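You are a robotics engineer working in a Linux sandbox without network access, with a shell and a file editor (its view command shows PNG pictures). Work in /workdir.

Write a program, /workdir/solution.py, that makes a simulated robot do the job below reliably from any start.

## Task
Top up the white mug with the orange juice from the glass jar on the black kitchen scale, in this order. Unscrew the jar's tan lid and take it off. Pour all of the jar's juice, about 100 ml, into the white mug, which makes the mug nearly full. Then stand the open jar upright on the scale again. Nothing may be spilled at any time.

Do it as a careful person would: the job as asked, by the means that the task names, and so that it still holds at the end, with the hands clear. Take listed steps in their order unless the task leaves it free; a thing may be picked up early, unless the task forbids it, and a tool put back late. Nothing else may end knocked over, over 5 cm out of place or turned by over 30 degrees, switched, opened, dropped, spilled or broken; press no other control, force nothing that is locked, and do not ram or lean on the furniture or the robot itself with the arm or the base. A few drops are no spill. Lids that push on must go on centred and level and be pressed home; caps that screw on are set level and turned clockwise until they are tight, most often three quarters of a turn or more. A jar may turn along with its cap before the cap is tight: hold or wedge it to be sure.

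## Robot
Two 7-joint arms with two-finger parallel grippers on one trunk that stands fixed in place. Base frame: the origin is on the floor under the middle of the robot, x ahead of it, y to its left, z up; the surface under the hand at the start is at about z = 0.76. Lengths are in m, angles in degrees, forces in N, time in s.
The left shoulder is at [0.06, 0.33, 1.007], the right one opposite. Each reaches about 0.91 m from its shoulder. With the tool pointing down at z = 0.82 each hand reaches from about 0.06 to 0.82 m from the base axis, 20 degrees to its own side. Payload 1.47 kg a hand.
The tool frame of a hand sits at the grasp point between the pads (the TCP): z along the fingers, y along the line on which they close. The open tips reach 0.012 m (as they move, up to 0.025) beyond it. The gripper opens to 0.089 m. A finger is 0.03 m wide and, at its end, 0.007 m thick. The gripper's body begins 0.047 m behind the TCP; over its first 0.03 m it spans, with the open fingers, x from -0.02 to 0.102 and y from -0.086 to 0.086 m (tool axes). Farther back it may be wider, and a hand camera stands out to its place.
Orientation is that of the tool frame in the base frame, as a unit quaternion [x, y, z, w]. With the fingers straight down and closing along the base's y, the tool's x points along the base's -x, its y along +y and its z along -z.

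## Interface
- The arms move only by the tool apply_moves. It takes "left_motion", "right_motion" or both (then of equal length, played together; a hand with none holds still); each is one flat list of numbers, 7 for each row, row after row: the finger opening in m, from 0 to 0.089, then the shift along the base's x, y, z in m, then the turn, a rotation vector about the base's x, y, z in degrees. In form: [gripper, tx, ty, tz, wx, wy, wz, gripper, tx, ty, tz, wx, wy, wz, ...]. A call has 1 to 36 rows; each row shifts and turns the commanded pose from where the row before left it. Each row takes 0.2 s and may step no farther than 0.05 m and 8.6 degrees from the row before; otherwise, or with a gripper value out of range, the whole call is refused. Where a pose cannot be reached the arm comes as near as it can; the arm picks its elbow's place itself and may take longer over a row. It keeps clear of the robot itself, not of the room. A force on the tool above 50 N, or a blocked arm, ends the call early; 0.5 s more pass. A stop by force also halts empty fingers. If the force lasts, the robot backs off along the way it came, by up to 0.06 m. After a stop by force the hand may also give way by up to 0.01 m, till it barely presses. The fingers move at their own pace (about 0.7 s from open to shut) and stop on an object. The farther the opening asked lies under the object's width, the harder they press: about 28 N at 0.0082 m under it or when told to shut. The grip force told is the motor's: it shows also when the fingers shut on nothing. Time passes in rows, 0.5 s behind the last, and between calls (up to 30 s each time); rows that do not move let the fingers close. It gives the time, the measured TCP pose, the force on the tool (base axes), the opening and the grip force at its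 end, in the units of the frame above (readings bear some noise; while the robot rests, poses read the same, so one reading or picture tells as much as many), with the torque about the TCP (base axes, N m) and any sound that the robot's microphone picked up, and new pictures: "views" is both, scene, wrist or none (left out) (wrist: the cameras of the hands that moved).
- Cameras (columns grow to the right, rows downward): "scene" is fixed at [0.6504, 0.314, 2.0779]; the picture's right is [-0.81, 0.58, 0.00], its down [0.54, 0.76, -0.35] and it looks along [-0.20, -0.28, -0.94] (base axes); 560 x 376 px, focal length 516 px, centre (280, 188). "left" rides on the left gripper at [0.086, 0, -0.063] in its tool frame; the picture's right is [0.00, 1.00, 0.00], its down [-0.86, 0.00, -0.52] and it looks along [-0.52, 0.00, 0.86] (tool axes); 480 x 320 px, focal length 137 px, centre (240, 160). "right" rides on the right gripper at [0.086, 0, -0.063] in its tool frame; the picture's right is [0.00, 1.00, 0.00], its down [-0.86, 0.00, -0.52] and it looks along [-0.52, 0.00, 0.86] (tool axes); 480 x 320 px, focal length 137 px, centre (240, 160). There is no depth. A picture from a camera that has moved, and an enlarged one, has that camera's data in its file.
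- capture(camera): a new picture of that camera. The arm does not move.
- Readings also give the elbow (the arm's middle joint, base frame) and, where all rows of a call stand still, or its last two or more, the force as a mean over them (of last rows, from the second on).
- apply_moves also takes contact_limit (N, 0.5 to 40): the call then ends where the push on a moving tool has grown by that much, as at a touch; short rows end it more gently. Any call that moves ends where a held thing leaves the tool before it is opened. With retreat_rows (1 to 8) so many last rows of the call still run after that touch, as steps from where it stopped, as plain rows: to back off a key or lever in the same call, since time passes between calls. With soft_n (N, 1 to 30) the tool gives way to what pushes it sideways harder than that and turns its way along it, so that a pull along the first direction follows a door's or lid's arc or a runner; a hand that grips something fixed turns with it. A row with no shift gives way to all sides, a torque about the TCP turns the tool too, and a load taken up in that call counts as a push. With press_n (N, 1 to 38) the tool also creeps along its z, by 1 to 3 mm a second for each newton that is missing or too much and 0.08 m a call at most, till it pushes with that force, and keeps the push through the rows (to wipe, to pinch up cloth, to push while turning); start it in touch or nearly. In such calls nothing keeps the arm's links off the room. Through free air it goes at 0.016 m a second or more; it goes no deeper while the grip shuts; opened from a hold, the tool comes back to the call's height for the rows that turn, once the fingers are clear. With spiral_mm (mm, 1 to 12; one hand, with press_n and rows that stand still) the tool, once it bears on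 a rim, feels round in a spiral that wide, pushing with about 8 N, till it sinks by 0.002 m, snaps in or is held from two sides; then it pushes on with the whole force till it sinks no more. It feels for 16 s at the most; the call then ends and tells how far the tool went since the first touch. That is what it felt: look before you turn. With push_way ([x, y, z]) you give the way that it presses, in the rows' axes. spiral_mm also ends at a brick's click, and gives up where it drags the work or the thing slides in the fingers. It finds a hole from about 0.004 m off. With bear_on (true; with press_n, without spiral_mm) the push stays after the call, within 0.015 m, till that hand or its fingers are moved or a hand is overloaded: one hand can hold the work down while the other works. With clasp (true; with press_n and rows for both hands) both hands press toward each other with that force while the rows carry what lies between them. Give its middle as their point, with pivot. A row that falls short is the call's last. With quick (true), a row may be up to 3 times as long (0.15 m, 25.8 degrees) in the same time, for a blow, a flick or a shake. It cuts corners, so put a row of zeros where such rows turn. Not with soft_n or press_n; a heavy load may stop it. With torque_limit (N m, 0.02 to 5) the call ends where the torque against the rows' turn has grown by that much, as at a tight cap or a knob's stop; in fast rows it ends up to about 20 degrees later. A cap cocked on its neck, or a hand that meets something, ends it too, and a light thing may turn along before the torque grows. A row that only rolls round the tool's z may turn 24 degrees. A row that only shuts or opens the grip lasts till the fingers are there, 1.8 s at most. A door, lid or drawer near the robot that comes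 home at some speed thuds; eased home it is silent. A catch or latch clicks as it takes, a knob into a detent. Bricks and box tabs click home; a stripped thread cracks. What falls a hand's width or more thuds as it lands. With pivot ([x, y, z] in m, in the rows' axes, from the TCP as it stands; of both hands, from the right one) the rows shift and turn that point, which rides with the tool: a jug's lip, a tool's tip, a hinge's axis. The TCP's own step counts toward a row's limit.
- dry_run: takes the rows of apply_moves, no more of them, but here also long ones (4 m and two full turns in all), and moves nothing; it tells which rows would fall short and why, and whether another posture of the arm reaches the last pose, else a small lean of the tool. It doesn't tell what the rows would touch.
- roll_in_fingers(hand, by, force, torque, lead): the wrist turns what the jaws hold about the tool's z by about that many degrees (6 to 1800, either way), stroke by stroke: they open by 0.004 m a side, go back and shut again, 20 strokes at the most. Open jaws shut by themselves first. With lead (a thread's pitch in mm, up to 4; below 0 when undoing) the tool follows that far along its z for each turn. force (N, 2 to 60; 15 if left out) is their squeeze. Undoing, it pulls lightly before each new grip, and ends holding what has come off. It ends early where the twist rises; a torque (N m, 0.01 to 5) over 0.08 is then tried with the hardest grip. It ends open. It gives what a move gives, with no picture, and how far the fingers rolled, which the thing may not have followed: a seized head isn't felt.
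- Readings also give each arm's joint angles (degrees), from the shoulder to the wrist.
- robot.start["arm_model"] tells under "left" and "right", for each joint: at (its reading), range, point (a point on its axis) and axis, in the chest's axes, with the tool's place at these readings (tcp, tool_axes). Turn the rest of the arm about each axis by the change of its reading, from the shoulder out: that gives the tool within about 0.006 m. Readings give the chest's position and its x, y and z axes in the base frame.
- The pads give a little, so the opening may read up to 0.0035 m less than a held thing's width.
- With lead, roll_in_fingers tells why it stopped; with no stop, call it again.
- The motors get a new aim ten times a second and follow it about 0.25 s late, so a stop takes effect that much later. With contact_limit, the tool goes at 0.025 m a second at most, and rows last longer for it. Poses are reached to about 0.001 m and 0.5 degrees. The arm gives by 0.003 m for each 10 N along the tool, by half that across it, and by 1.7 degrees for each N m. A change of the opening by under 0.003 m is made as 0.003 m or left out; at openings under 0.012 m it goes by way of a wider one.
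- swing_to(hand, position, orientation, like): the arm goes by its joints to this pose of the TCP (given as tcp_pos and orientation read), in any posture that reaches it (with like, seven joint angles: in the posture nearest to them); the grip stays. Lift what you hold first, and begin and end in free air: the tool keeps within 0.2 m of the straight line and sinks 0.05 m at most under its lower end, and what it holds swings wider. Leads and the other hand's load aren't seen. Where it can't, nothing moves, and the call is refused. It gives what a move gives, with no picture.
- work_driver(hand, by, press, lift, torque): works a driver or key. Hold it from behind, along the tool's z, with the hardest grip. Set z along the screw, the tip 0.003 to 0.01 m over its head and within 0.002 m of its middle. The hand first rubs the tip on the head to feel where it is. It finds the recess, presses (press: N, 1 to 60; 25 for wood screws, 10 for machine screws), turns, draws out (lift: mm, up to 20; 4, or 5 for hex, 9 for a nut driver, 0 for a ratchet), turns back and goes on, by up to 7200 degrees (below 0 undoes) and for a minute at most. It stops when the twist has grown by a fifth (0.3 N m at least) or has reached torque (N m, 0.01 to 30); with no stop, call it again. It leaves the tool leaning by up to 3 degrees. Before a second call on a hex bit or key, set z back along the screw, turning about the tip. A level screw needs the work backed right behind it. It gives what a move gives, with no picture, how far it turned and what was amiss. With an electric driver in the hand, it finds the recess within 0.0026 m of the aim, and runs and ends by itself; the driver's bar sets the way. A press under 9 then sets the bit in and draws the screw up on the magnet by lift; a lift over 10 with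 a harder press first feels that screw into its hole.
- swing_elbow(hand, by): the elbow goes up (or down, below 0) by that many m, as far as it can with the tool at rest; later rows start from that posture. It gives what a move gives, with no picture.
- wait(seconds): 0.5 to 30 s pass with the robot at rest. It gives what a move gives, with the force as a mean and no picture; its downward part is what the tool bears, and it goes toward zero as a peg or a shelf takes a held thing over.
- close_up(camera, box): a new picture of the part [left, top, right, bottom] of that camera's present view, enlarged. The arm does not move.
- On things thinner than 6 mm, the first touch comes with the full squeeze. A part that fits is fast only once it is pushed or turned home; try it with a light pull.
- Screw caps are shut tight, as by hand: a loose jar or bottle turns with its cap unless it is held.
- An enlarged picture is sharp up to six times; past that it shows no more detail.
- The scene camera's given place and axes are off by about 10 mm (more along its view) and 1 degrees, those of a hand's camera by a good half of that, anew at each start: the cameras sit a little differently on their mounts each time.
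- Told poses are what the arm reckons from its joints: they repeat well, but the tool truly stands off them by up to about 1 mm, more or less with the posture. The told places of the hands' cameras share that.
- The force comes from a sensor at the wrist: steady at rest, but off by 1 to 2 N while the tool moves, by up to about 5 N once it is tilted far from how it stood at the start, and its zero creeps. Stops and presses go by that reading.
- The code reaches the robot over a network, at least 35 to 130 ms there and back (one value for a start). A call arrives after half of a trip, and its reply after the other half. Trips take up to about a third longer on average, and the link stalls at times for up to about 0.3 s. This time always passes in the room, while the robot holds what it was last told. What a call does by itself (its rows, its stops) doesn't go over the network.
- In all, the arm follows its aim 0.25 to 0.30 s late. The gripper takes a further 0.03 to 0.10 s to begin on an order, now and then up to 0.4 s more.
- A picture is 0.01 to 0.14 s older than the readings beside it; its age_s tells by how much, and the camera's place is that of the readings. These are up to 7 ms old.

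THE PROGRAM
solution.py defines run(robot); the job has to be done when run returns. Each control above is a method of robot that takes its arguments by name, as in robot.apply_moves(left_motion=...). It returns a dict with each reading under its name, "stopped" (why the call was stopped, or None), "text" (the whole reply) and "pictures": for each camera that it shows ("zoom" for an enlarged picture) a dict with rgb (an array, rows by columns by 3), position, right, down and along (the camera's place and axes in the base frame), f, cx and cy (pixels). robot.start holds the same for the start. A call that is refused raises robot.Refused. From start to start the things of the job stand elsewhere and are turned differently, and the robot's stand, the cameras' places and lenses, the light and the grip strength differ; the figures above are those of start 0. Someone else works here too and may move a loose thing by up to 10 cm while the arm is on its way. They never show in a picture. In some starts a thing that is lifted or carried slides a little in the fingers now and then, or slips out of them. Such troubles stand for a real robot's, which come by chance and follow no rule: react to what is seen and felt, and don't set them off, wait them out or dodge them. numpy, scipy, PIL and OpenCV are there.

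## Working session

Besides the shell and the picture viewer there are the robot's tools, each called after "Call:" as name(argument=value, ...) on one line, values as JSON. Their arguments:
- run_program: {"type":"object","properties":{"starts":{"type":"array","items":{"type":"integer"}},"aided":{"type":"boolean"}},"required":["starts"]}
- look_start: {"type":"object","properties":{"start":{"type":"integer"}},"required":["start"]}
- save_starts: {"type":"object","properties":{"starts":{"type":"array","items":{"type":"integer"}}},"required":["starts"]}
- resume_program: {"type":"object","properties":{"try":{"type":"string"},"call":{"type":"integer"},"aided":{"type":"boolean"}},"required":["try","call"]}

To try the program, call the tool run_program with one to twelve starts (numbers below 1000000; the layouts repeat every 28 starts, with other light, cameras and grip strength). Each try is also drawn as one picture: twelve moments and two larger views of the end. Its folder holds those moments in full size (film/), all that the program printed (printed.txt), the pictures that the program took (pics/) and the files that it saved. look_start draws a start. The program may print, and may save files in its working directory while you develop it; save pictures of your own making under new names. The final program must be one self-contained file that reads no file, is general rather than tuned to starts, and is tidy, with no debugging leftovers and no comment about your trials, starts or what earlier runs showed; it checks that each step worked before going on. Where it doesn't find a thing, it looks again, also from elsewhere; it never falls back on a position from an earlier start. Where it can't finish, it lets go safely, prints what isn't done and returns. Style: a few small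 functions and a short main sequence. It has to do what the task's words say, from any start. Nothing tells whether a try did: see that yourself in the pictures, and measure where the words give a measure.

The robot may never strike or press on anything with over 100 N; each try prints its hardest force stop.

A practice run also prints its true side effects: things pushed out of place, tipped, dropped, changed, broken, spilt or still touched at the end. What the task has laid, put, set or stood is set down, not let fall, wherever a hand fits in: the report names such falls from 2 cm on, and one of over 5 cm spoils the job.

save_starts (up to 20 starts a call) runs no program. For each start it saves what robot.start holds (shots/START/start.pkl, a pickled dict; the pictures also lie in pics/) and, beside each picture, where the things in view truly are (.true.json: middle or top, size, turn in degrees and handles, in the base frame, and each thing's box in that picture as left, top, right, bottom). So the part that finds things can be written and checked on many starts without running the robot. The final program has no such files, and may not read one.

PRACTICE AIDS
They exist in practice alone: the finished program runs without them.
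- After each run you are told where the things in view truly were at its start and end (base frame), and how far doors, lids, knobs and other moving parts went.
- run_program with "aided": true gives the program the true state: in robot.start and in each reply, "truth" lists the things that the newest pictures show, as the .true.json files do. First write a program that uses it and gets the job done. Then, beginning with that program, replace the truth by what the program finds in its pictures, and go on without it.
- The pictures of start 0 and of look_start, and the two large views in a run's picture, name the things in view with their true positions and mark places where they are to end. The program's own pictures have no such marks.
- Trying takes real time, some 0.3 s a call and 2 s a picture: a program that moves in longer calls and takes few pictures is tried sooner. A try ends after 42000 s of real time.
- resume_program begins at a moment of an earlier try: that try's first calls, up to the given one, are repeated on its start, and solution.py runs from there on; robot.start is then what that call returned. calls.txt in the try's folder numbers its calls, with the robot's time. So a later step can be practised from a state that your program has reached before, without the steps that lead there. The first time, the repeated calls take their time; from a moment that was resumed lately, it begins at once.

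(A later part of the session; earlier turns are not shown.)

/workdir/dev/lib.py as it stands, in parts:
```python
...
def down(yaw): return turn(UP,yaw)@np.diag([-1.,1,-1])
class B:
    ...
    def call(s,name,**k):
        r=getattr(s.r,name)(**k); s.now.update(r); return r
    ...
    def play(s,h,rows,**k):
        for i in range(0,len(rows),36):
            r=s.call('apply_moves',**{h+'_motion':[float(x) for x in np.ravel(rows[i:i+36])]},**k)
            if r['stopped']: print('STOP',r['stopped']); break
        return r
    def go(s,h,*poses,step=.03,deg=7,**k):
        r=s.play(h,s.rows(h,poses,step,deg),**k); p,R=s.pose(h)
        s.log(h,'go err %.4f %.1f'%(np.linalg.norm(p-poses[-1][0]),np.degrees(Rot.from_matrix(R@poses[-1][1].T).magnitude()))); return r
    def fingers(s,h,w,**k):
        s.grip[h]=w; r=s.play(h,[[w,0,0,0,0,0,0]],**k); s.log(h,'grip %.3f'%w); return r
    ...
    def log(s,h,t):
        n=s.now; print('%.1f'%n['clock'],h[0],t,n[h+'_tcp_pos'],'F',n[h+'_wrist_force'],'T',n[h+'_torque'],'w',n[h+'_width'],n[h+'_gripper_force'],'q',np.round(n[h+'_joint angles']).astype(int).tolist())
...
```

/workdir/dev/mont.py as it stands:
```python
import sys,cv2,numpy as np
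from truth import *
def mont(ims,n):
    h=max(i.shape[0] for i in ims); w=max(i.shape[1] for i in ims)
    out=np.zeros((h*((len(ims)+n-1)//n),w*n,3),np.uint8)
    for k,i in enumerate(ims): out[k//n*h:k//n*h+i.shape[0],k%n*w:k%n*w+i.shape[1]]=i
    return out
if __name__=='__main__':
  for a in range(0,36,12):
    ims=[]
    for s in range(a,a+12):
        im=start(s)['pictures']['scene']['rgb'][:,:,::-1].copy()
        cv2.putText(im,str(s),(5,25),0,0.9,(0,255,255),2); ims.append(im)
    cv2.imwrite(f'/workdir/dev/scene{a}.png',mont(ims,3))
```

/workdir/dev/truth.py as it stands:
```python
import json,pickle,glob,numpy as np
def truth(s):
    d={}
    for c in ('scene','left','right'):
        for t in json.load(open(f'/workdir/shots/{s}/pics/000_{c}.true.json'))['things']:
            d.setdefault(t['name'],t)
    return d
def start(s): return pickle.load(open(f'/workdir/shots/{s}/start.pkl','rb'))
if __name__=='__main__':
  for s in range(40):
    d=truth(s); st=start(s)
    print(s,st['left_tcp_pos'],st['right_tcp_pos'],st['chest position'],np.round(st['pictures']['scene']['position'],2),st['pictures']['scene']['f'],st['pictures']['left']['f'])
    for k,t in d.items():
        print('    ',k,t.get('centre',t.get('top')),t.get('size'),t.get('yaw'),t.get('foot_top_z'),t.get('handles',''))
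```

Call:
run_program(starts=[22], aided=true)

```text
start 22: the program ran to its end; ended at 56 s after 59 calls; force stops 0; side effects: jar is still touched; picture: runs/006_start22/film.png
truly, at the start (base frame, m): frosted glass jar middle [0.678, 0.1, 0.815], turned -90.0 degrees; mug middle [0.603, -0.149, 0.807], turned -175.0 degrees; kitchen scale pan top [0.678, 0.1, 0.778], turned -90.0 degrees; lid middle [0.678, 0.1, 0.855], turned -90.0 degrees; kitchen scale tare button middle [0.574, 0.045, 0.779], slid to -0.0 (shut 0.0, open 0.002)
truly, at the end (base frame, m): frosted glass jar middle [0.677, 0.099, 0.815], turned -82.0 degrees; mug middle [0.603, -0.149, 0.807], turned -175.0 degrees; kitchen scale pan top [0.678, 0.1, 0.778], turned -90.0 degrees; lid middle [0.677, 0.099, 0.855], turned 55.0 degrees; kitchen scale middle [0.66, 0.1, 0.769], turned -90.0 degrees; kitchen scale tare button middle [0.574, 0.045, 0.779], slid to -0.0 (shut 0.0, open 0.002); cross screwdriver middle [0.8, -0.03, 0.775], turned -96.0 degrees; marker pen middle [0.88, 0.1, 0.769], turned -10.0 degrees; steel nut middle [0.9, -0.06, 0.764], turned -59.0 degrees; hook bin middle [0.92, 0.225, 0.822], turned -90.0 degrees; steel washer middle [0.935, -0.03, 0.761], turned -81.0 degrees; steel washer middle [0.88, -0.13, 0.761], turned -33.0 degrees; steel nut middle [0.925, -0.1, 0.764], turned -33.0 degrees; flashlight middle [1.01, 0.05, 0.782], turned -78.0 degrees; ink pad middle [0.95, 0.37, 0.768], turned -90.0 degrees; intake card middle [0.82, 0.47, 0.76], turned -87.0 degrees
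truly, parts that move: kitchen scale tare button slides from 0 (shut) to 2 (open) mm: -0 at the start, -0 to -0 on the way, -0 at the end
, -0.02, 0.01] w 0.0825 0.1 q [31, 44, -17, 70, 13, 68, 5]
35.8 l grip 0.000 [0.6786, 0.0997, 0.8769] F [-2.7, -0.5, 0.5] T [0.03, 0.02, 0.01] w 0.0696 28.4 q [31, 44, -17, 70, 13, 68, 4]
0.877 [0.6782, 0.1002, 0.8769] [-1.3, -0.9, 0.0] -0.12 0.0692    [('frost', [0.677, 0.099, 0.815], -82.0, 0), ('lid', [0.677, 0.099, 0.855], -31.0, 0)]
0.877 [0.6784, 0.0999, 0.8772] [-0.5, 0.2, 1.4] -0.29 0.0688    [('frost', [0.677, 0.099, 0.815], -82.0, 0), ('lid', [0.677, 0.099, 0.855], -24.0, 0)]
0.877 [0.6785, 0.0998, 0.8771] [-1.1, 0.9, 1.8] -0.48 0.0692    [('frost', [0.677, 0.099, 0.815], -81.0, 0), ('lid', [0.677, 0.099, 0.855], -16.0, 0)]
0.877 [0.6784, 0.0999, 0.877] [-0.5, 0.6, 0.3] -0.63 0.0692    [('frost', [0.677, 0.099, 0.815], -81.0, 0), ('lid', [0.677, 0.099, 0.855], -8.0, 0)]
0.877 [0.6784, 0.1002, 0.877] [-0.3, 0.5, -0.2] -0.6 0.0696    [('frost', [0.677, 0.099, 0.815], -81.0, 0), ('lid', [0.677, 0.099, 0.855], 1.0, 0)]
0.877 [0.6782, 0.1001, 0.8771] [-1.4, 1.2, 1.3] -0.49 0.0696    [('frost', [0.677, 0.099, 0.815], -81.0, 0), ('lid', [0.677, 0.099, 0.855], 9.0, 0)]
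44.0 l grip 0.082 [0.6781, 0.1001, 0.8771] F [0.0, -0.1, -0.2] T [0.0, 0.0, 0.0] w 0.081 0.1 q [38, 46, -29, 70, 21, 69, 60]
46.4 l go err 0.0006 0.4 [0.6783, 0.1001, 0.874] F [-0.1, 0.0, -0.1] T [0.0, -0.01, 0.0] w 0.081 0.2 q [31, 44, -17, 70, 12, 68, 4]
48.2 l grip 0.000 [0.6787, 0.0992, 0.8745] F [-2.6, -0.1, 2.0] T [0.01, 0.04, 0.01] w 0.0699 27.9 q [31, 45, -17, 69, 12, 68, 4]
0.8745 [0.6787, 0.1001, 0.8743] [-0.4, -0.5, 2.6] -0.18 0.0696    [('frost', [0.677, 0.099, 0.815], -82.0, 0), ('lid', [0.677, 0.099, 0.855], 16.0, 0)]
0.8745 [0.6785, 0.1001, 0.8743] [0.2, -0.2, 1.3] -0.24 0.0688    [('frost', [0.677, 0.099, 0.815], -82.0, 0), ('lid', [0.677, 0.099, 0.855], 22.0, 0)]
0.8745 [0.6783, 0.1001, 0.8743] [-0.2, 0.4, 1.1] -0.47 0.0688    [('frost', [0.677, 0.099, 0.815], -81.0, 0), ('lid', [0.677, 0.099, 0.855], 29.0, 0)]
0.8745 [0.6782, 0.1, 0.8743] [-0.6, 0.7, 0.5] -0.64 0.0692    [('frost', [0.677, 0.099, 0.815], -81.0, 0), ('lid', [0.677, 0.099, 0.855], 38.0, 0)]
0.8745 [0.6781, 0.1002, 0.8744] [0.1, 0.3, 0.3] -0.57 0.0692    [('frost', [0.677, 0.099, 0.815], -81.0, 0), ('lid', [0.677, 0.099, 0.855], 46.0, 0)]
0.8745 [0.6789, 0.0998, 0.8745] [-1.5, 0.0, 0.6] -0.54 0.0696    [('frost', [0.677, 0.099, 0.815], -81.0, 0), ('lid', [0.678, 0.099, 0.855], 55.0, 0)]
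56.1 l grip 0.082 [0.6788, 0.1, 0.8732] F [0.0, -0.2, 0.0] T [0.02, 0.0, 0.0] w 0.0825 0.0 q [38, 47, -28, 69, 22, 70, 60]
```

```bash
cd /workdir; sed -n 7,16p runs/006_start22/printed.txt | cut -c1-200 | sed 's/ q \[.*//';  cd dev; python -c "
import cv2,glob
from mont import mont
d='../runs/006_start22/'
cv2.imwrite('z.png',mont([cv2.imread(d+n+'.png') for n in ['jar','z0','z1','z2']],2))"
```

```text
21.1 l go err 0.0003 0.1 [0.6778, 0.0999, 0.8798] F [-0.1, -0.1, 0.1] T [0.0, -0.01, 0.01] w 0.0888 0.1
22.8 l grip 0.000 [0.6786, 0.1002, 0.8805] F [0.5, -0.4, 2.1] T [0.02, 0.04, 0.01] w 0.0688 27.4
0.88 [0.6782, 0.0999, 0.8805] [-1.1, -0.6, 0.9] -0.12 0.0688    [('frost', [0.678, 0.099, 0.815], -86.0, 0), ('lid', [0.678, 0.099, 0.855], -81.0, 0)]
0.88 [0.6779, 0.0998, 0.8805] [-2.6, -0.4, 0.8] -0.34 0.0688    [('frost', [0.677, 0.099, 0.815], -83.0, 0), ('lid', [0.677, 0.099, 0.855], -71.0, 0)]
0.88 [0.6782, 0.1006, 0.8807] [-0.8, -1.1, 1.0] -0.57 0.0692    [('frost', [0.677, 0.1, 0.815], -82.0, 0), ('lid', [0.677, 0.1, 0.855], -61.0, 0)]
0.88 [0.6779, 0.1001, 0.8806] [-0.8, 0.2, 2.2] -0.53 0.0692    [('frost', [0.677, 0.099, 0.815], -81.0, 0), ('lid', [0.677, 0.099, 0.855], -53.0, 0)]
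0.88 [0.6779, 0.1004, 0.8806] [-1.1, -1.0, -0.1] -0.6 0.0696    [('frost', [0.677, 0.1, 0.815], -81.0, 0), ('lid', [0.677, 0.1, 0.855], -45.0, 0)]
0.88 [0.6786, 0.1004, 0.8807] [-1.8, -0.2, 0.1] -0.53 0.0696    [('frost', [0.677, 0.099, 0.815], -81.0, 0), ('lid', [0.677, 0.099, 0.855], -36.0, 0)]
31.6 l grip 0.082 [0.6782, 0.1002, 0.8796] F [-0.1, 0.0, -0.1] T [-0.02, -0.01, 0.0] w 0.0825 0.1
34.0 l go err 0.0009 0.5 [0.6786, 0.1004, 0.8764] F [-0.3, -0.6, -0.3] T [0.07, -0.02, 0.01] w 0.0825 0.1
```

View /workdir/dev/z.png

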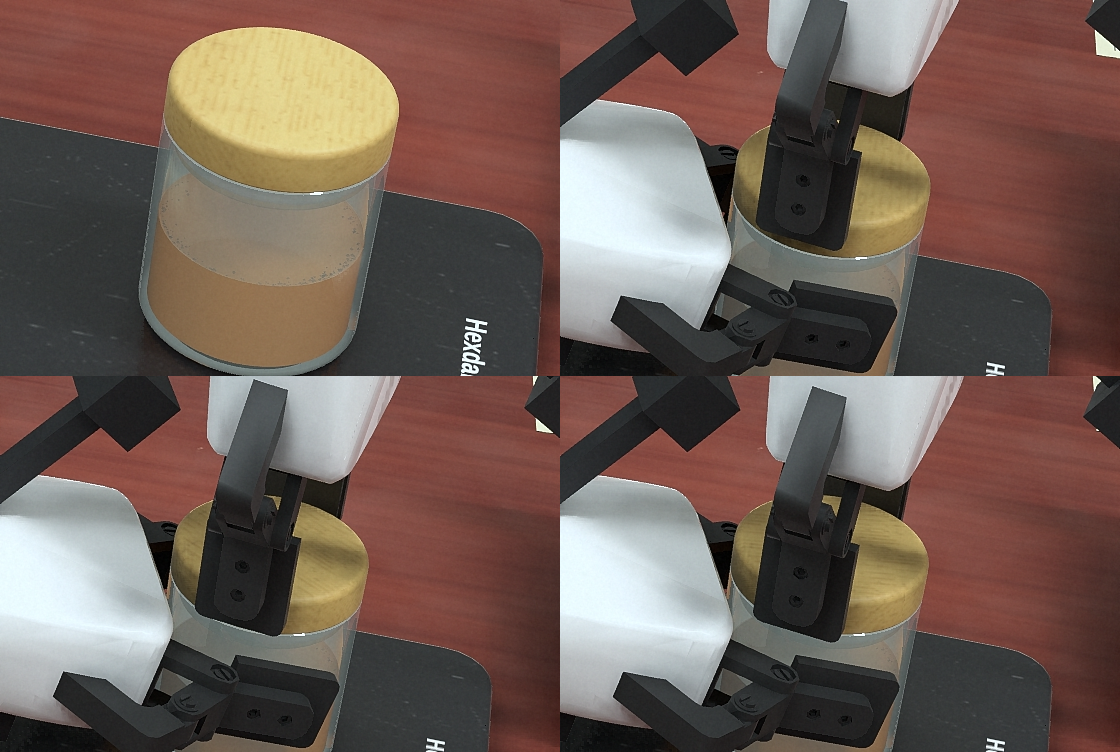

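```bash
cd /workdir; cat > dev/e4.py <<'E'
def tr(b):
    r=b.call('capture',camera='right'); print('   ',[(t['name'][:5],t['centre'],t['yaw'],t['tilt']) for t in r['truth'] if t['name'] in('lid','frosted glass jar')])
def run(robot):
    b=B(robot)
    top=np.array([.678,.1,.882]); yaw=20
    for k in range(3):
        b.go('left',(top,down(180+yaw-35)),step=.015,deg=8.5)
        b.fingers('left',0.0)
        for i in range(2):
            r=b.play('left',[[0,0,0,0.0,0,0,5]]*7)
            print(r['left_tcp_pos'],r['left_wrist_force'],r['left_torque'][2],r['left_width'],end=''); tr(b)
        r=b.play('left',[[0,0,0,0.001,0,0,0]]*3+[[0]*7]*2)
        print('pull',r['left_tcp_pos'],r['left_wrist_force'],r['right_wrist_force'],r['left_torque'][2],r['left_width'],end=''); tr(b)
        r=b.play('left',[[0,0,0,-0.001,0,0,0]]*3)
        b.fingers('left',.082)
    b.go('left',(top,down(180+yaw-35)),step=.015,deg=8.5)
    r=b.call('roll_in_fingers',hand='left',by=-60,force=40,lead=-3); print(r['text'].split('\n')[0:3],[(k,v) for k,v in r.items() if not k.startswith(('left_','right_','text','chest','truth'))]); b.log('left','roll'); tr(b)
E
cat dev/lib.py dev/e4.py > solution.py
```

```text
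(no output)
```

Call:
resume_program(try="006_start22", call=59, aided=true)

```text
start 22: the program ran to its end; ended at 110 s after 33 calls; force stops 0; side effects: jar is still touched; picture: runs/007_start22/film.png
truly, at the start (base frame, m): frosted glass jar middle [0.678, 0.1, 0.815], turned -90.0 degrees; mug middle [0.603, -0.149, 0.807], turned -175.0 degrees; kitchen scale pan top [0.678, 0.1, 0.778], turned -90.0 degrees; lid middle [0.678, 0.1, 0.855], turned -90.0 degrees; kitchen scale tare button middle [0.574, 0.045, 0.779], slid to -0.0 (shut 0.0, open 0.002)
truly, at the end (base frame, m): frosted glass jar middle [0.677, 0.099, 0.815], turned -82.0 degrees; mug middle [0.603, -0.149, 0.807], turned -175.0 degrees; kitchen scale pan top [0.678, 0.1, 0.778], turned -90.0 degrees; lid middle [0.677, 0.099, 0.855], turned -169.0 degrees; kitchen scale middle [0.66, 0.1, 0.769], turned -90.0 degrees; kitchen scale tare button middle [0.574, 0.045, 0.779], slid to -0.0 (shut 0.0, open 0.002); cross screwdriver middle [0.8, -0.03, 0.775], turned -96.0 degrees; marker pen middle [0.88, 0.1, 0.769], turned -10.0 degrees; steel nut middle [0.9, -0.06, 0.764], turned -59.0 degrees; hook bin middle [0.92, 0.225, 0.822], turned -90.0 degrees; steel washer middle [0.935, -0.03, 0.761], turned -81.0 degrees; steel washer middle [0.88, -0.13, 0.761], turned -33.0 degrees; steel nut middle [0.925, -0.1, 0.764], turned -33.0 degrees; flashlight middle [1.01, 0.05, 0.782], turned -78.0 degrees; ink pad middle [0.95, 0.37, 0.768], turned -90.0 degrees; intake card middle [0.82, 0.47, 0.76], turned -87.0 degrees
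truly, parts that move: kitchen scale tare button slides from 0 (shut) to 2 (open) mm: -0 at the start, -0 to -0 on the way, -0 at the end
 [1.4, 1.6, 1.4] -0.04 0.0688    [('frost', [0.677, 0.099, 0.815], -82.0, 0), ('lid', [0.678, 0.099, 0.855], 90.0, 0)]
68.3 l grip 0.082 [0.6778, 0.1004, 0.8826] F [-0.1, 0.1, -0.1] T [-0.03, -0.01, 0.0] w 0.0818 0.1 q [38, 46, -29, 69, 22, 70, 65]
70.7 l go err 0.0009 0.2 [0.6776, 0.1008, 0.8823] F [0.0, 0.1, 0.0] T [-0.01, 0.0, 0.0] w 0.0818 0.2 q [30, 44, -16, 69, 12, 69, 0]
72.5 l grip 0.000 [0.6776, 0.0998, 0.8825] F [-2.6, -0.4, 1.7] T [0.05, 0.05, 0.01] w 0.0692 27.5 q [30, 44, -16, 69, 12, 69, 0]
[0.6778, 0.1, 0.8823] [0.6, 0.0, 0.1] -0.29 0.0699    [('frost', [0.677, 0.099, 0.815], -82.0, 0), ('lid', [0.677, 0.099, 0.855], 108.0, 0)]
[0.6776, 0.0997, 0.8823] [1.4, -0.3, -0.2] -0.4 0.0696    [('frost', [0.677, 0.099, 0.815], -81.0, 0), ('lid', [0.677, 0.099, 0.855], 126.0, 0)]
pull [0.6775, 0.0997, 0.8823] [0.7, -0.7, -4.8] [-0.2, 1.5, 1.2] -0.03 0.0696    [('frost', [0.677, 0.099, 0.815], -82.0, 0), ('lid', [0.677, 0.099, 0.855], 126.0, 0)]
80.7 l grip 0.082 [0.6779, 0.1005, 0.8817] F [0.0, 0.0, -0.2] T [-0.01, 0.01, 0.0] w 0.0825 0.1 q [38, 46, -29, 70, 22, 70, 65]
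83.1 l go err 0.0012 0.1 [0.6786, 0.099, 0.8819] F [-0.1, 0.1, -0.3] T [-0.02, -0.02, 0.0] w 0.0825 0.0 q [31, 44, -17, 69, 13, 69, -1]
84.9 l grip 0.000 [0.6775, 0.0994, 0.8822] F [-0.1, -0.1, 1.7] T [0.0, 0.02, 0.0] w 0.0696 27.9 q [32, 44, -17, 69, 13, 69, -1]
[0.6779, 0.0996, 0.8821] [0.8, 0.9, 0.3] -0.36 0.0688    [('frost', [0.677, 0.099, 0.815], -81.0, 0), ('lid', [0.677, 0.099, 0.855], 143.0, 0)]
[0.6775, 0.0995, 0.8822] [-1.2, 0.8, 1.6] -0.25 0.0696    [('frost', [0.677, 0.099, 0.815], -82.0, 0), ('lid', [0.677, 0.099, 0.855], 161.0, 0)]
pull [0.6774, 0.0994, 0.8822] [0.3, -0.1, -4.6] [0.2, 1.0, 1.3] -0.02 0.0696    [('frost', [0.677, 0.099, 0.815], -82.0, 0), ('lid', [0.677, 0.099, 0.855], 161.0, 0)]
93.1 l grip 0.082 [0.678, 0.0992, 0.8814] F [-0.4, 0.1, -0.1] T [-0.02, -0.05, -0.01] w 0.0825 0.0 q [38, 46, -28, 69, 21, 70, 65]
95.5 l go err 0.0008 0.2 [0.6781, 0.0999, 0.8828] F [0.1, 0.1, -0.2] T [-0.02, 0.0, -0.01] w 0.0825 0.1 q [31, 44, -17, 69, 12, 69, -1]
['clock: 110.0', 'left_tcp_pos: [0.6779, 0.0996, 0.8841]', 'left_orientation: [0.926, 0.378, 0.001, 0.002]'] [('stopped', None), ('clock', 110.0), ('fingers rolled', -60.0), ('strokes', 2), ('pictures', {})]
110.0 l roll [0.6779, 0.0996, 0.8841] F [0.1, -0.1, 0.1] T [0.0, 0.02, 0.0] w 0.0855 0.0 q [32, 44, -18, 69, 13, 69, 58]
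    [('frost', [0.677, 0.099, 0.815], -82.0, 0), ('lid', [0.677, 0.099, 0.855], -169.0, 0)]
```

```bash
cd /workdir; cat > dev/e4.py <<'E'
def tr(b):
    r=b.call('capture',camera='right'); print('   ',[(t['centre'],t['yaw'],t['tilt']) for t in r['truth'] if t['name'] in('lid','frosted glass jar')])
def run(robot):
    b=B(robot); b.log=lambda *a:None
    top=np.array([.678,.1,.879]); yaw=20
    for k,n in enumerate([4,9,18,36,36,18,18,18,18,18,18,18]):
        b.go('left',(top,down(180+yaw-36)),step=.015,deg=8.5)
        b.fingers('left',0.0)
        r=b.play('left',[[0,0,0,0.0,0,0,72/n]]*n)
        print(n,r['left_tcp_pos'],r['left_wrist_force'],r['left_torque'][2],r['left_width'],r.get('sound'),end=''); tr(b)
        r=b.play('left',[[0,0,0,0.0015,0,0,0]]*3+[[0]*7]*2)
        print('    pull',r['left_tcp_pos'][2],r['left_wrist_force'],r['left_width'],end=''); tr(b)
        if r['left_wrist_force'][2]>-2: break
        r=b.play('left',[[0,0,0,-0.0015,0,0,0]]*3)
        b.fingers('left',.082)
E
cat dev/lib.py dev/e4.py > solution.py
```

```text
(no output)
```

Call:
resume_program(try="007_start22", call=92, aided=true)

```text
start 22: the program ran to its end; ended at 261 s after 96 calls; force stops 0; side effects: jar is still touched; picture: runs/008_start22/film.png
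truly, at the start (base frame, m): frosted glass jar middle [0.678, 0.1, 0.815], turned -90.0 degrees; mug middle [0.603, -0.149, 0.807], turned -175.0 degrees; kitchen scale pan top [0.678, 0.1, 0.778], turned -90.0 degrees; lid middle [0.678, 0.1, 0.855], turned -90.0 degrees; kitchen scale tare button middle [0.574, 0.045, 0.779], slid to -0.0 (shut 0.0, open 0.002)
truly, at the end (base frame, m): frosted glass jar middle [0.676, 0.099, 0.815], turned -80.0 degrees; mug middle [0.603, -0.149, 0.807], turned -175.0 degrees; kitchen scale pan top [0.678, 0.1, 0.778], turned -90.0 degrees; lid middle [0.676, 0.099, 0.855], turned -35.0 degrees; kitchen scale middle [0.66, 0.1, 0.769], turned -90.0 degrees; kitchen scale tare button middle [0.574, 0.045, 0.779], slid to -0.0 (shut 0.0, open 0.002); cross screwdriver middle [0.8, -0.03, 0.775], turned -96.0 degrees; marker pen middle [0.88, 0.1, 0.769], turned -10.0 degrees; steel nut middle [0.9, -0.06, 0.764], turned -59.0 degrees; hook bin middle [0.92, 0.225, 0.822], turned -90.0 degrees; steel washer middle [0.935, -0.03, 0.761], turned -81.0 degrees; steel washer middle [0.88, -0.13, 0.761], turned -33.0 degrees; steel nut middle [0.925, -0.1, 0.764], turned -33.0 degrees; flashlight middle [1.01, 0.05, 0.782], turned -78.0 degrees; black test button middle [0.84, -0.228, 0.812], slid to -0.0 (shut 0.0, open 0.002); test box switch middle [0.809, -0.25, 0.812], turned to -12.0 degrees (shut -12.0, open 12.0)
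truly, parts that move: kitchen scale tare button slides from 0 (shut) to 2 (open) mm: -0 at the start, -0 to -0 on the way, -0 at the end; black test button slides from 0 (shut) to 2 (open) mm: -0 at the start, -0 to -0 on the way, -0 at the end; test box switch turns from -12 (shut) to 12 (open) degrees: -12 at the start, -12 to -12 on the way, -12 at the end
6778, 0.1003, 0.8783] [-1.2, 1.3, 0.7] -0.58 0.0692 None    [([0.676, 0.098, 0.815], -79.0, 0), ([0.676, 0.098, 0.855], -94.0, 0)]
    pull 0.8799 [0.4, 2.0, -6.9] 0.0692    [([0.677, 0.098, 0.816], -80.0, 0), ([0.677, 0.098, 0.857], -93.0, 0)]
36 [0.6775, 0.1003, 0.8792] [-1.8, 0.4, -0.2] -0.41 0.0692 None    [([0.676, 0.099, 0.815], -80.0, 0), ([0.676, 0.099, 0.855], -26.0, 0)]
    pull 0.8808 [0.3, 0.5, -6.8] 0.0692    [([0.676, 0.099, 0.816], -80.0, 0), ([0.676, 0.099, 0.857], -26.0, 0)]
36 [0.6774, 0.1007, 0.8788] [-0.4, -0.5, 2.7] -0.47 0.0692 None    [([0.676, 0.099, 0.815], -80.0, 0), ([0.676, 0.099, 0.855], 42.0, 0)]
    pull 0.88 [1.2, -1.2, -6.7] 0.0692    [([0.676, 0.099, 0.817], -80.0, 0), ([0.676, 0.099, 0.857], 42.0, 0)]
18 [0.677, 0.0999, 0.8793] [-1.3, 0.4, 0.4] -0.44 0.0696 None    [([0.676, 0.099, 0.815], -80.0, 0), ([0.676, 0.099, 0.855], 83.0, 0)]
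    pull 0.8809 [1.0, -0.2, -6.5] 0.0696    [([0.676, 0.099, 0.816], -80.0, 0), ([0.676, 0.099, 0.857], 83.0, 0)]
18 [0.6776, 0.1004, 0.8788] [-0.5, 0.7, 0.1] -0.37 0.0699 None    [([0.676, 0.099, 0.815], -80.0, 0), ([0.676, 0.099, 0.855], 124.0, 0)]
    pull 0.8799 [1.1, 0.4, -6.6] 0.0699    [([0.676, 0.099, 0.817], -80.0, 0), ([0.676, 0.099, 0.857], 124.0, 0)]
18 [0.6779, 0.1001, 0.8785] [-0.9, 1.6, 0.4] -0.21 0.0696 None    [([0.676, 0.098, 0.815], -80.0, 0), ([0.676, 0.098, 0.855], 163.0, 0)]
    pull 0.88 [0.3, 1.7, -6.4] 0.0696    [([0.676, 0.098, 0.817], -80.0, 0), ([0.676, 0.098, 0.857], 164.0, 0)]
18 [0.6778, 0.1002, 0.8787] [-1.1, 1.1, 0.6] -0.3 0.0688 None    [([0.676, 0.098, 0.815], -80.0, 0), ([0.676, 0.098, 0.855], -158.0, 0)]
    pull 0.8801 [0.5, 1.8, -6.5] 0.0688    [([0.677, 0.098, 0.817], -80.0, 0), ([0.676, 0.098, 0.857], -158.0, 0)]
18 [0.6776, 0.0999, 0.8784] [-1.0, 1.4, 0.3] -0.65 0.0692 None    [([0.676, 0.098, 0.815], -80.0, 0), ([0.676, 0.098, 0.855], -117.0, 0)]
    pull 0.8801 [0.8, 0.7, -6.5] 0.0692    [([0.676, 0.099, 0.817], -80.0, 0), ([0.676, 0.099, 0.857], -117.0, 0)]
18 [0.6778, 0.1006, 0.8783] [-1.4, 1.0, 0.7] -0.35 0.0699 None    [([0.676, 0.099, 0.815], -80.0, 0), ([0.676, 0.099, 0.855], -76.0, 0)]
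    pull 0.88 [0.7, 2.0, -6.6] 0.0699    [([0.676, 0.098, 0.817], -80.0, 0), ([0.676, 0.098, 0.857], -76.0, 0)]
18 [0.6783, 0.1007, 0.8793] [-1.7, 2.3, 0.8] -0.26 0.0699 None    [([0.676, 0.098, 0.815], -80.0, 0), ([0.676, 0.098, 0.855], -36.0, 0)]
    pull 0.8809 [1.1, 2.4, -6.6] 0.0699    [([0.676, 0.098, 0.817], -80.0, 0), ([0.676, 0.098, 0.857], -35.0, 0)]
```

```bash
cd /workdir; head -7 runs/008_start22/printed.txt | cut -c1-200; head -6 runs/007_start22/printed.txt | cut -c1-200
```

```text
4 [0.6776, 0.1, 0.8789] [-0.9, 0.7, -0.1] -0.16 0.0692 None    [([0.676, 0.098, 0.815], -80.0, 0), ([0.676, 0.098, 0.855], -156.0, 0)]
    pull 0.881 [0.2, 0.3, -7.1] 0.0692    [([0.677, 0.099, 0.817], -80.0, 0), ([0.676, 0.099, 0.857], -156.0, 0)]
9 [0.6784, 0.1002, 0.8796] [0.1, 1.2, 0.2] -0.21 0.0688 None    [([0.676, 0.098, 0.815], -80.0, 0), ([0.676, 0.098, 0.855], -134.0, 0)]
    pull 0.8807 [0.8, 2.0, -6.9] 0.0688    [([0.676, 0.098, 0.816], -80.0, 0), ([0.676, 0.098, 0.856], -134.0, 0)]
18 [0.6778, 0.1003, 0.8783] [-1.2, 1.3, 0.7] -0.58 0.0692 None    [([0.676, 0.098, 0.815], -79.0, 0), ([0.676, 0.098, 0.855], -94.0, 0)]
    pull 0.8799 [0.4, 2.0, -6.9] 0.0692    [([0.677, 0.098, 0.816], -80.0, 0), ([0.677, 0.098, 0.857], -93.0, 0)]
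36 [0.6775, 0.1003, 0.8792] [-1.8, 0.4, -0.2] -0.41 0.0692 None    [([0.676, 0.099, 0.815], -80.0, 0), ([0.676, 0.099, 0.855], -26.0, 0)]
58.3 l go err 0.0012 0.1 [0.6778, 0.0995, 0.8831] F [0.0, -0.5, 0.2] T [0.06, -0.01, -0.01] w 0.0825 0.2 q [31, 44, -16, 70, 12, 68, 0]
60.1 l grip 0.000 [0.6777, 0.0996, 0.8829] F [0.2, -0.3, 0.0] T [0.03, -0.02, 0.01] w 0.0699 28.0 q [31, 44, -16, 70, 12, 68, 0]
[0.6782, 0.1, 0.8832] [-0.1, 0.4, 1.4] -0.56 0.0692    [('frost', [0.677, 0.099, 0.815], -81.0, 0), ('lid', [0.677, 0.099, 0.855], 73.0, 0)]
[0.6776, 0.0996, 0.8832] [1.8, -0.3, 0.1] -0.17 0.0688    [('frost', [0.677, 0.099, 0.815], -82.0, 0), ('lid', [0.677, 0.099, 0.855], 90.0, 0)]
pull [0.6782, 0.0996, 0.8832] [-0.6, -0.6, -4.4] [1.4, 1.6, 1.4] -0.04 0.0688    [('frost', [0.677, 0.099, 0.815], -82.0, 0), ('lid', [0.678, 0.099, 0.855], 90.0, 0)]
68.3 l grip 0.082 [0.6778, 0.1004, 0.8826] F [-0.1, 0.1, -0.1] T [-0.03, -0.01, 0.0] w 0.0818 0.1 q [38, 46, -29, 69, 22, 70, 65]
```

```bash
cd /workdir; cat > dev/e4.py <<'E'
def tr(b):
    r=b.call('capture',camera='right'); print('   ',[(t['centre'],t['yaw'],t['tilt']) for t in r['truth'] if t['name'] in('lid','frosted glass jar')])
def extra(r): return [(k,v) for k,v in r.items() if not k.startswith(('left_','right_','text','chest','truth','pictures'))]
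def run(robot):
    b=B(robot); b.log=lambda *a:None
    top=np.array([.677,.0995,.879]); yaw=20
    for lim in (.6,.9,1.3):
        b.go('left',(top,down(180+yaw-36)),step=.015,deg=8.5)
        b.fingers('left',0.0)
        r=b.play('left',[[0,0,0,0.0,0,0,4]]*18,torque_limit=lim)
        print(lim,r['left_wrist_force'],r['left_torque'][2],r['left_width'],end=''); tr(b)
        b.fingers('left',.082)
    b.go('left',(top,down(180+yaw+36)),step=.015,deg=8.5)
    b.fingers('left',0.0)
    r=b.play('left',[[0,0,0,0.0,0,0,-4]]*18)
    print('cw',r['left_wrist_force'],r['left_torque'][2],r['left_width'],end=''); tr(b)
    b.fingers('left',.082)
    b.go('left',(top,down(180+yaw-30)),step=.015,deg=8.5)
    r=b.call('roll_in_fingers',hand='left',by=-60,force=60,torque=3,lead=-3); print(extra(r),r['left_joint angles'],r['left_width']); tr(b)
    b.go('left',(top,down(180+yaw)),step=.015,deg=8.5)
    b.fingers('left',0.0)
    for i in range(6):
        r=b.play('left',[[0,0,0,0.001,0,0,0]]*3+[[0]*7]*2)
        print('    pull',r['left_tcp_pos'][2],r['left_wrist_force'],r['right_tcp_pos'][2],r['left_width'],r['stopped'],end=''); tr(b)
E
cat dev/lib.py dev/e4.py > solution.py
```

```text
(no output)
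```

Call:
resume_program(try="006_start22", call=59, aided=true)

```text
start 22: the program ran to its end; ended at 106 s after 37 calls; force stops 0; side effects: jar is still touched; jar/cap is still touched; picture: runs/009_start22/film.png
truly, at the start (base frame, m): frosted glass jar middle [0.678, 0.1, 0.815], turned -90.0 degrees; mug middle [0.603, -0.149, 0.807], turned -175.0 degrees; kitchen scale pan top [0.678, 0.1, 0.778], turned -90.0 degrees; lid middle [0.678, 0.1, 0.855], turned -90.0 degrees; kitchen scale tare button middle [0.574, 0.045, 0.779], slid to -0.0 (shut 0.0, open 0.002)
truly, at the end (base frame, m): frosted glass jar middle [0.675, 0.098, 0.815], turned -79.0 degrees; mug middle [0.603, -0.149, 0.807], turned -175.0 degrees; kitchen scale pan top [0.678, 0.1, 0.778], turned -90.0 degrees; lid middle [0.675, 0.098, 0.872], turned 106.0 degrees; kitchen scale middle [0.66, 0.1, 0.769], turned -90.0 degrees; kitchen scale tare button middle [0.574, 0.045, 0.779], slid to -0.0 (shut 0.0, open 0.002); cross screwdriver middle [0.8, -0.03, 0.775], turned -96.0 degrees; marker pen middle [0.88, 0.1, 0.769], turned -10.0 degrees; steel nut middle [0.9, -0.06, 0.764], turned -59.0 degrees; hook bin middle [0.92, 0.225, 0.822], turned -90.0 degrees; steel washer middle [0.935, -0.03, 0.761], turned -81.0 degrees; steel washer middle [0.88, -0.13, 0.761], turned -33.0 degrees; steel nut middle [0.925, -0.1, 0.764], turned -33.0 degrees; flashlight middle [1.01, 0.05, 0.782], turned -78.0 degrees; black test button middle [0.84, -0.228, 0.812], slid to -0.0 (shut 0.0, open 0.002); test box switch middle [0.809, -0.25, 0.812], turned to -12.0 degrees (shut -12.0, open 12.0)
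truly, parts that move: kitchen scale tare button slides from 0 (shut) to 2 (open) mm: -0 at the start, -0 to -0 on the way, -0 at the end; black test button slides from 0 (shut) to 2 (open) mm: -0 at the start, -0 to -0 on the way, -0 at the end; test box switch turns from -12 (shut) to 12 (open) degrees: -12 at the start, -12 to -12 on the way, -12 at the end
STOP stopped in row 3 (left hand): the torque grew by the amount asked; the commanded pose is now the measured one
0.6 [0.0, 0.1, 0.5] 0.09 0.0699    [([0.677, 0.099, 0.815], -81.0, 0), ([0.677, 0.099, 0.855], 58.0, 0)]
STOP stopped in row 3 (left hand): the torque grew by the amount asked; the commanded pose is now the measured one
0.9 [-0.2, -0.1, -0.1] 0.07 0.0696    [([0.677, 0.099, 0.815], -79.0, 0), ([0.677, 0.099, 0.855], 63.0, 0)]
1.3 [0.7, -0.5, 0.3] -0.25 0.0699    [([0.677, 0.099, 0.815], -79.0, 0), ([0.677, 0.099, 0.855], 121.0, 0)]
cw [0.0, -1.5, 0.6] 0.09 0.0692    [([0.676, 0.099, 0.815], -81.0, 0), ([0.676, 0.099, 0.855], 82.0, 0)]
[('stopped', None), ('clock', 92.2), ('fingers rolled', -60.0), ('strokes', 1)] [32.7, 44.2, -19.4, 69.7, 14.5, 68.5, 63.0] 0.0855
    [([0.675, 0.098, 0.815], -79.0, 0), ([0.675, 0.098, 0.855], 105.0, 0)]
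    pull 0.8795 [0.8, -0.2, -4.1] 0.8248 0.0696 None    [([0.675, 0.098, 0.815], -79.0, 0), ([0.675, 0.098, 0.855], 106.0, 0)]
    pull 0.882 [1.1, -0.2, -7.3] 0.827 0.0696 None    [([0.676, 0.098, 0.817], -79.0, 0), ([0.675, 0.098, 0.858], 106.0, 0)]
    pull 0.8878 [-0.2, 0.1, -0.9] 0.8242 0.0696 None    [([0.675, 0.098, 0.815], -79.0, 0), ([0.676, 0.098, 0.865], 106.0, 0)]
    pull 0.8909 [0.1, -0.2, -0.5] 0.8242 0.0696 None    [([0.675, 0.098, 0.815], -79.0, 0), ([0.675, 0.099, 0.866], 106.0, 0)]
    pull 0.894 [0.1, 0.0, -0.4] 0.8242 0.0696 None    [([0.675, 0.098, 0.815], -79.0, 0), ([0.675, 0.099, 0.869], 106.0, 0)]
    pull 0.8966 [0.2, -0.1, -0.5] 0.8242 0.0696 None    [([0.675, 0.098, 0.815], -79.0, 0), ([0.675, 0.098, 0.872], 106.0, 0)]
```

```bash
cd /workdir; head -12 runs/006_start22/calls.txt; cat > dev/e4.py <<'E'
def tr(b):
    r=b.call('capture',camera='right'); print('   ',[(t['centre'],t['yaw'],t['tilt']) for t in r['truth'] if t['name'] in('lid','frosted glass jar')])
def extra(r): return [(k,v) for k,v in r.items() if not k.startswith(('left_','right_','text','chest','truth','pictures','clock','stopped'))]
def run(robot):
    b=B(robot); b.log=lambda *a:None
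    top=np.array([.678,.0995,.879]); yaw=20
    b.go('left',(top,down(180+yaw)),step=.015,deg=8.5)
    b.fingers('left',0.0)
    for i in range(12):
        r=b.play('left',[[0,0,0,0.0005,0,0,0]]*2+[[0]*7]*2)
        print('    pull',r['left_tcp_pos'][2],r['left_mean force'],r['right_tcp_pos'][2],r['left_width'],r['stopped'],extra(r),end=''); tr(b)
        if r['left_mean force'][2]<-16: break
E
cat dev/lib.py dev/e4.py > solution.py
```

```text
1 0.1 s capture
2 0.2 s close_up
3 5.8 s apply_moves
4 12.3 s swing_to
5 13.7 s apply_moves
6 15.5 s apply_moves
7 17.3 s apply_moves
8 19.4 s apply_moves
9 21.1 s apply_moves
10 22.8 s apply_moves
11 22.9 s capture
12 23.0 s close_up
```

Call:
resume_program(try="006_start22", call=8, aided=true)

```text
start 22: the program ran to its end; ended at 42 s after 26 calls; force stops 0; side effects: jar is still touched; jar/cap is still touched; picture: runs/010_start22/film.png
truly, at the start (base frame, m): frosted glass jar middle [0.678, 0.1, 0.815], turned -90.0 degrees; mug middle [0.603, -0.149, 0.807], turned -175.0 degrees; kitchen scale pan top [0.678, 0.1, 0.778], turned -90.0 degrees; lid middle [0.678, 0.1, 0.855], turned -90.0 degrees; kitchen scale tare button middle [0.574, 0.045, 0.779], slid to -0.0 (shut 0.0, open 0.002)
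truly, at the end (base frame, m): frosted glass jar middle [0.678, 0.099, 0.815], turned -90.0 degrees; mug middle [0.603, -0.149, 0.807], turned -175.0 degrees; kitchen scale pan top [0.678, 0.1, 0.778], turned -90.0 degrees; lid middle [0.679, 0.099, 0.866], turned -90.0 degrees; kitchen scale middle [0.66, 0.1, 0.769], turned -90.0 degrees; kitchen scale tare button middle [0.574, 0.045, 0.779], slid to -0.0 (shut 0.0, open 0.002); cross screwdriver middle [0.8, -0.03, 0.775], turned -96.0 degrees; marker pen middle [0.88, 0.1, 0.769], turned -10.0 degrees; steel nut middle [0.9, -0.06, 0.764], turned -59.0 degrees; hook bin middle [0.92, 0.225, 0.822], turned -90.0 degrees; steel washer middle [0.935, -0.03, 0.761], turned -81.0 degrees; steel washer middle [0.88, -0.13, 0.761], turned -33.0 degrees; flashlight middle [1.01, 0.05, 0.782], turned -78.0 degrees; ink pad middle [0.95, 0.37, 0.768], turned -90.0 degrees; intake card middle [0.82, 0.47, 0.76], turned -87.0 degrees
truly, parts that move: kitchen scale tare button slides from 0 (shut) to 2 (open) mm: -0 at the start, -0 to -0 on the way, -0 at the end
    pull 0.8793 [-1.7, 2.07, 0.68] 0.8244 0.0699 None [("left joints allow a turn about the tool's z of", [230.0, -150.0])]    [([0.679, 0.099, 0.815], -90.0, 0), ([0.679, 0.099, 0.855], -90.0, 0)]
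    pull 0.8792 [-0.43, 0.99, -1.93] 0.8244 0.0699 None [("left joints allow a turn about the tool's z of", [230.0, -150.0])]    [([0.678, 0.099, 0.815], -90.0, 0), ([0.678, 0.099, 0.855], -90.0, 0)]
    pull 0.8795 [-0.4, 1.61, -4.36] 0.8247 0.0699 None [("left joints allow a turn about the tool's z of", [230.0, -150.0])]    [([0.679, 0.099, 0.815], -90.0, 0), ([0.679, 0.099, 0.855], -90.0, 0)]
    pull 0.8797 [-0.57, 1.56, -5.32] 0.8249 0.0699 None [("left joints allow a turn about the tool's z of", [230.0, -150.0])]    [([0.679, 0.099, 0.815], -90.0, 0), ([0.679, 0.099, 0.856], -90.0, 0)]
    pull 0.881 [-0.34, 1.58, -6.97] 0.8259 0.0699 None [("left joints allow a turn about the tool's z of", [230.0, -150.0])]    [([0.679, 0.1, 0.817], -90.0, 0), ([0.679, 0.099, 0.857], -90.0, 0)]
    pull 0.8815 [-0.42, 2.13, -7.57] 0.8264 0.0699 None [("left joints allow a turn about the tool's z of", [220.0, -150.0])]    [([0.679, 0.099, 0.817], -90.0, 0), ([0.679, 0.099, 0.857], -90.0, 0)]
    pull 0.8828 [-0.08, 1.86, -8.57] 0.8278 0.0699 None [("left joints allow a turn about the tool's z of", [220.0, -150.0])]    [([0.679, 0.1, 0.818], -90.0, 0), ([0.679, 0.099, 0.858], -90.0, 0)]
    pull 0.8865 [-0.25, 0.48, -1.62] 0.8242 0.0699 None [("left joints allow a turn about the tool's z of", [220.0, -150.0]), ('heard', 'pop')]    [([0.678, 0.1, 0.815], -90.0, 0), ([0.678, 0.099, 0.862], -90.0, 0)]
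    pull 0.8873 [-0.25, -0.16, -0.26] 0.8241 0.0699 None [("left joints allow a turn about the tool's z of", [220.0, -150.0])]    [([0.678, 0.099, 0.815], -90.0, 0), ([0.678, 0.099, 0.863], -90.0, 0)]
    pull 0.8881 [-0.16, -0.14, -0.23] 0.8241 0.0699 None [("left joints allow a turn about the tool's z of", [220.0, -150.0])]    [([0.678, 0.099, 0.815], -90.0, 0), ([0.678, 0.099, 0.864], -90.0, 0)]
    pull 0.8892 [-0.08, -0.17, -0.23] 0.8241 0.0699 None [("left joints allow a turn about the tool's z of", [220.0, -150.0])]    [([0.678, 0.099, 0.815], -90.0, 0), ([0.679, 0.099, 0.865], -90.0, 0)]
    pull 0.8899 [-0.22, -0.1, -0.26] 0.8241 0.0699 None [("left joints allow a turn about the tool's z of", [220.0, -150.0])]    [([0.678, 0.099, 0.815], -90.0, 0), ([0.679, 0.099, 0.866], -90.0, 0)]
```

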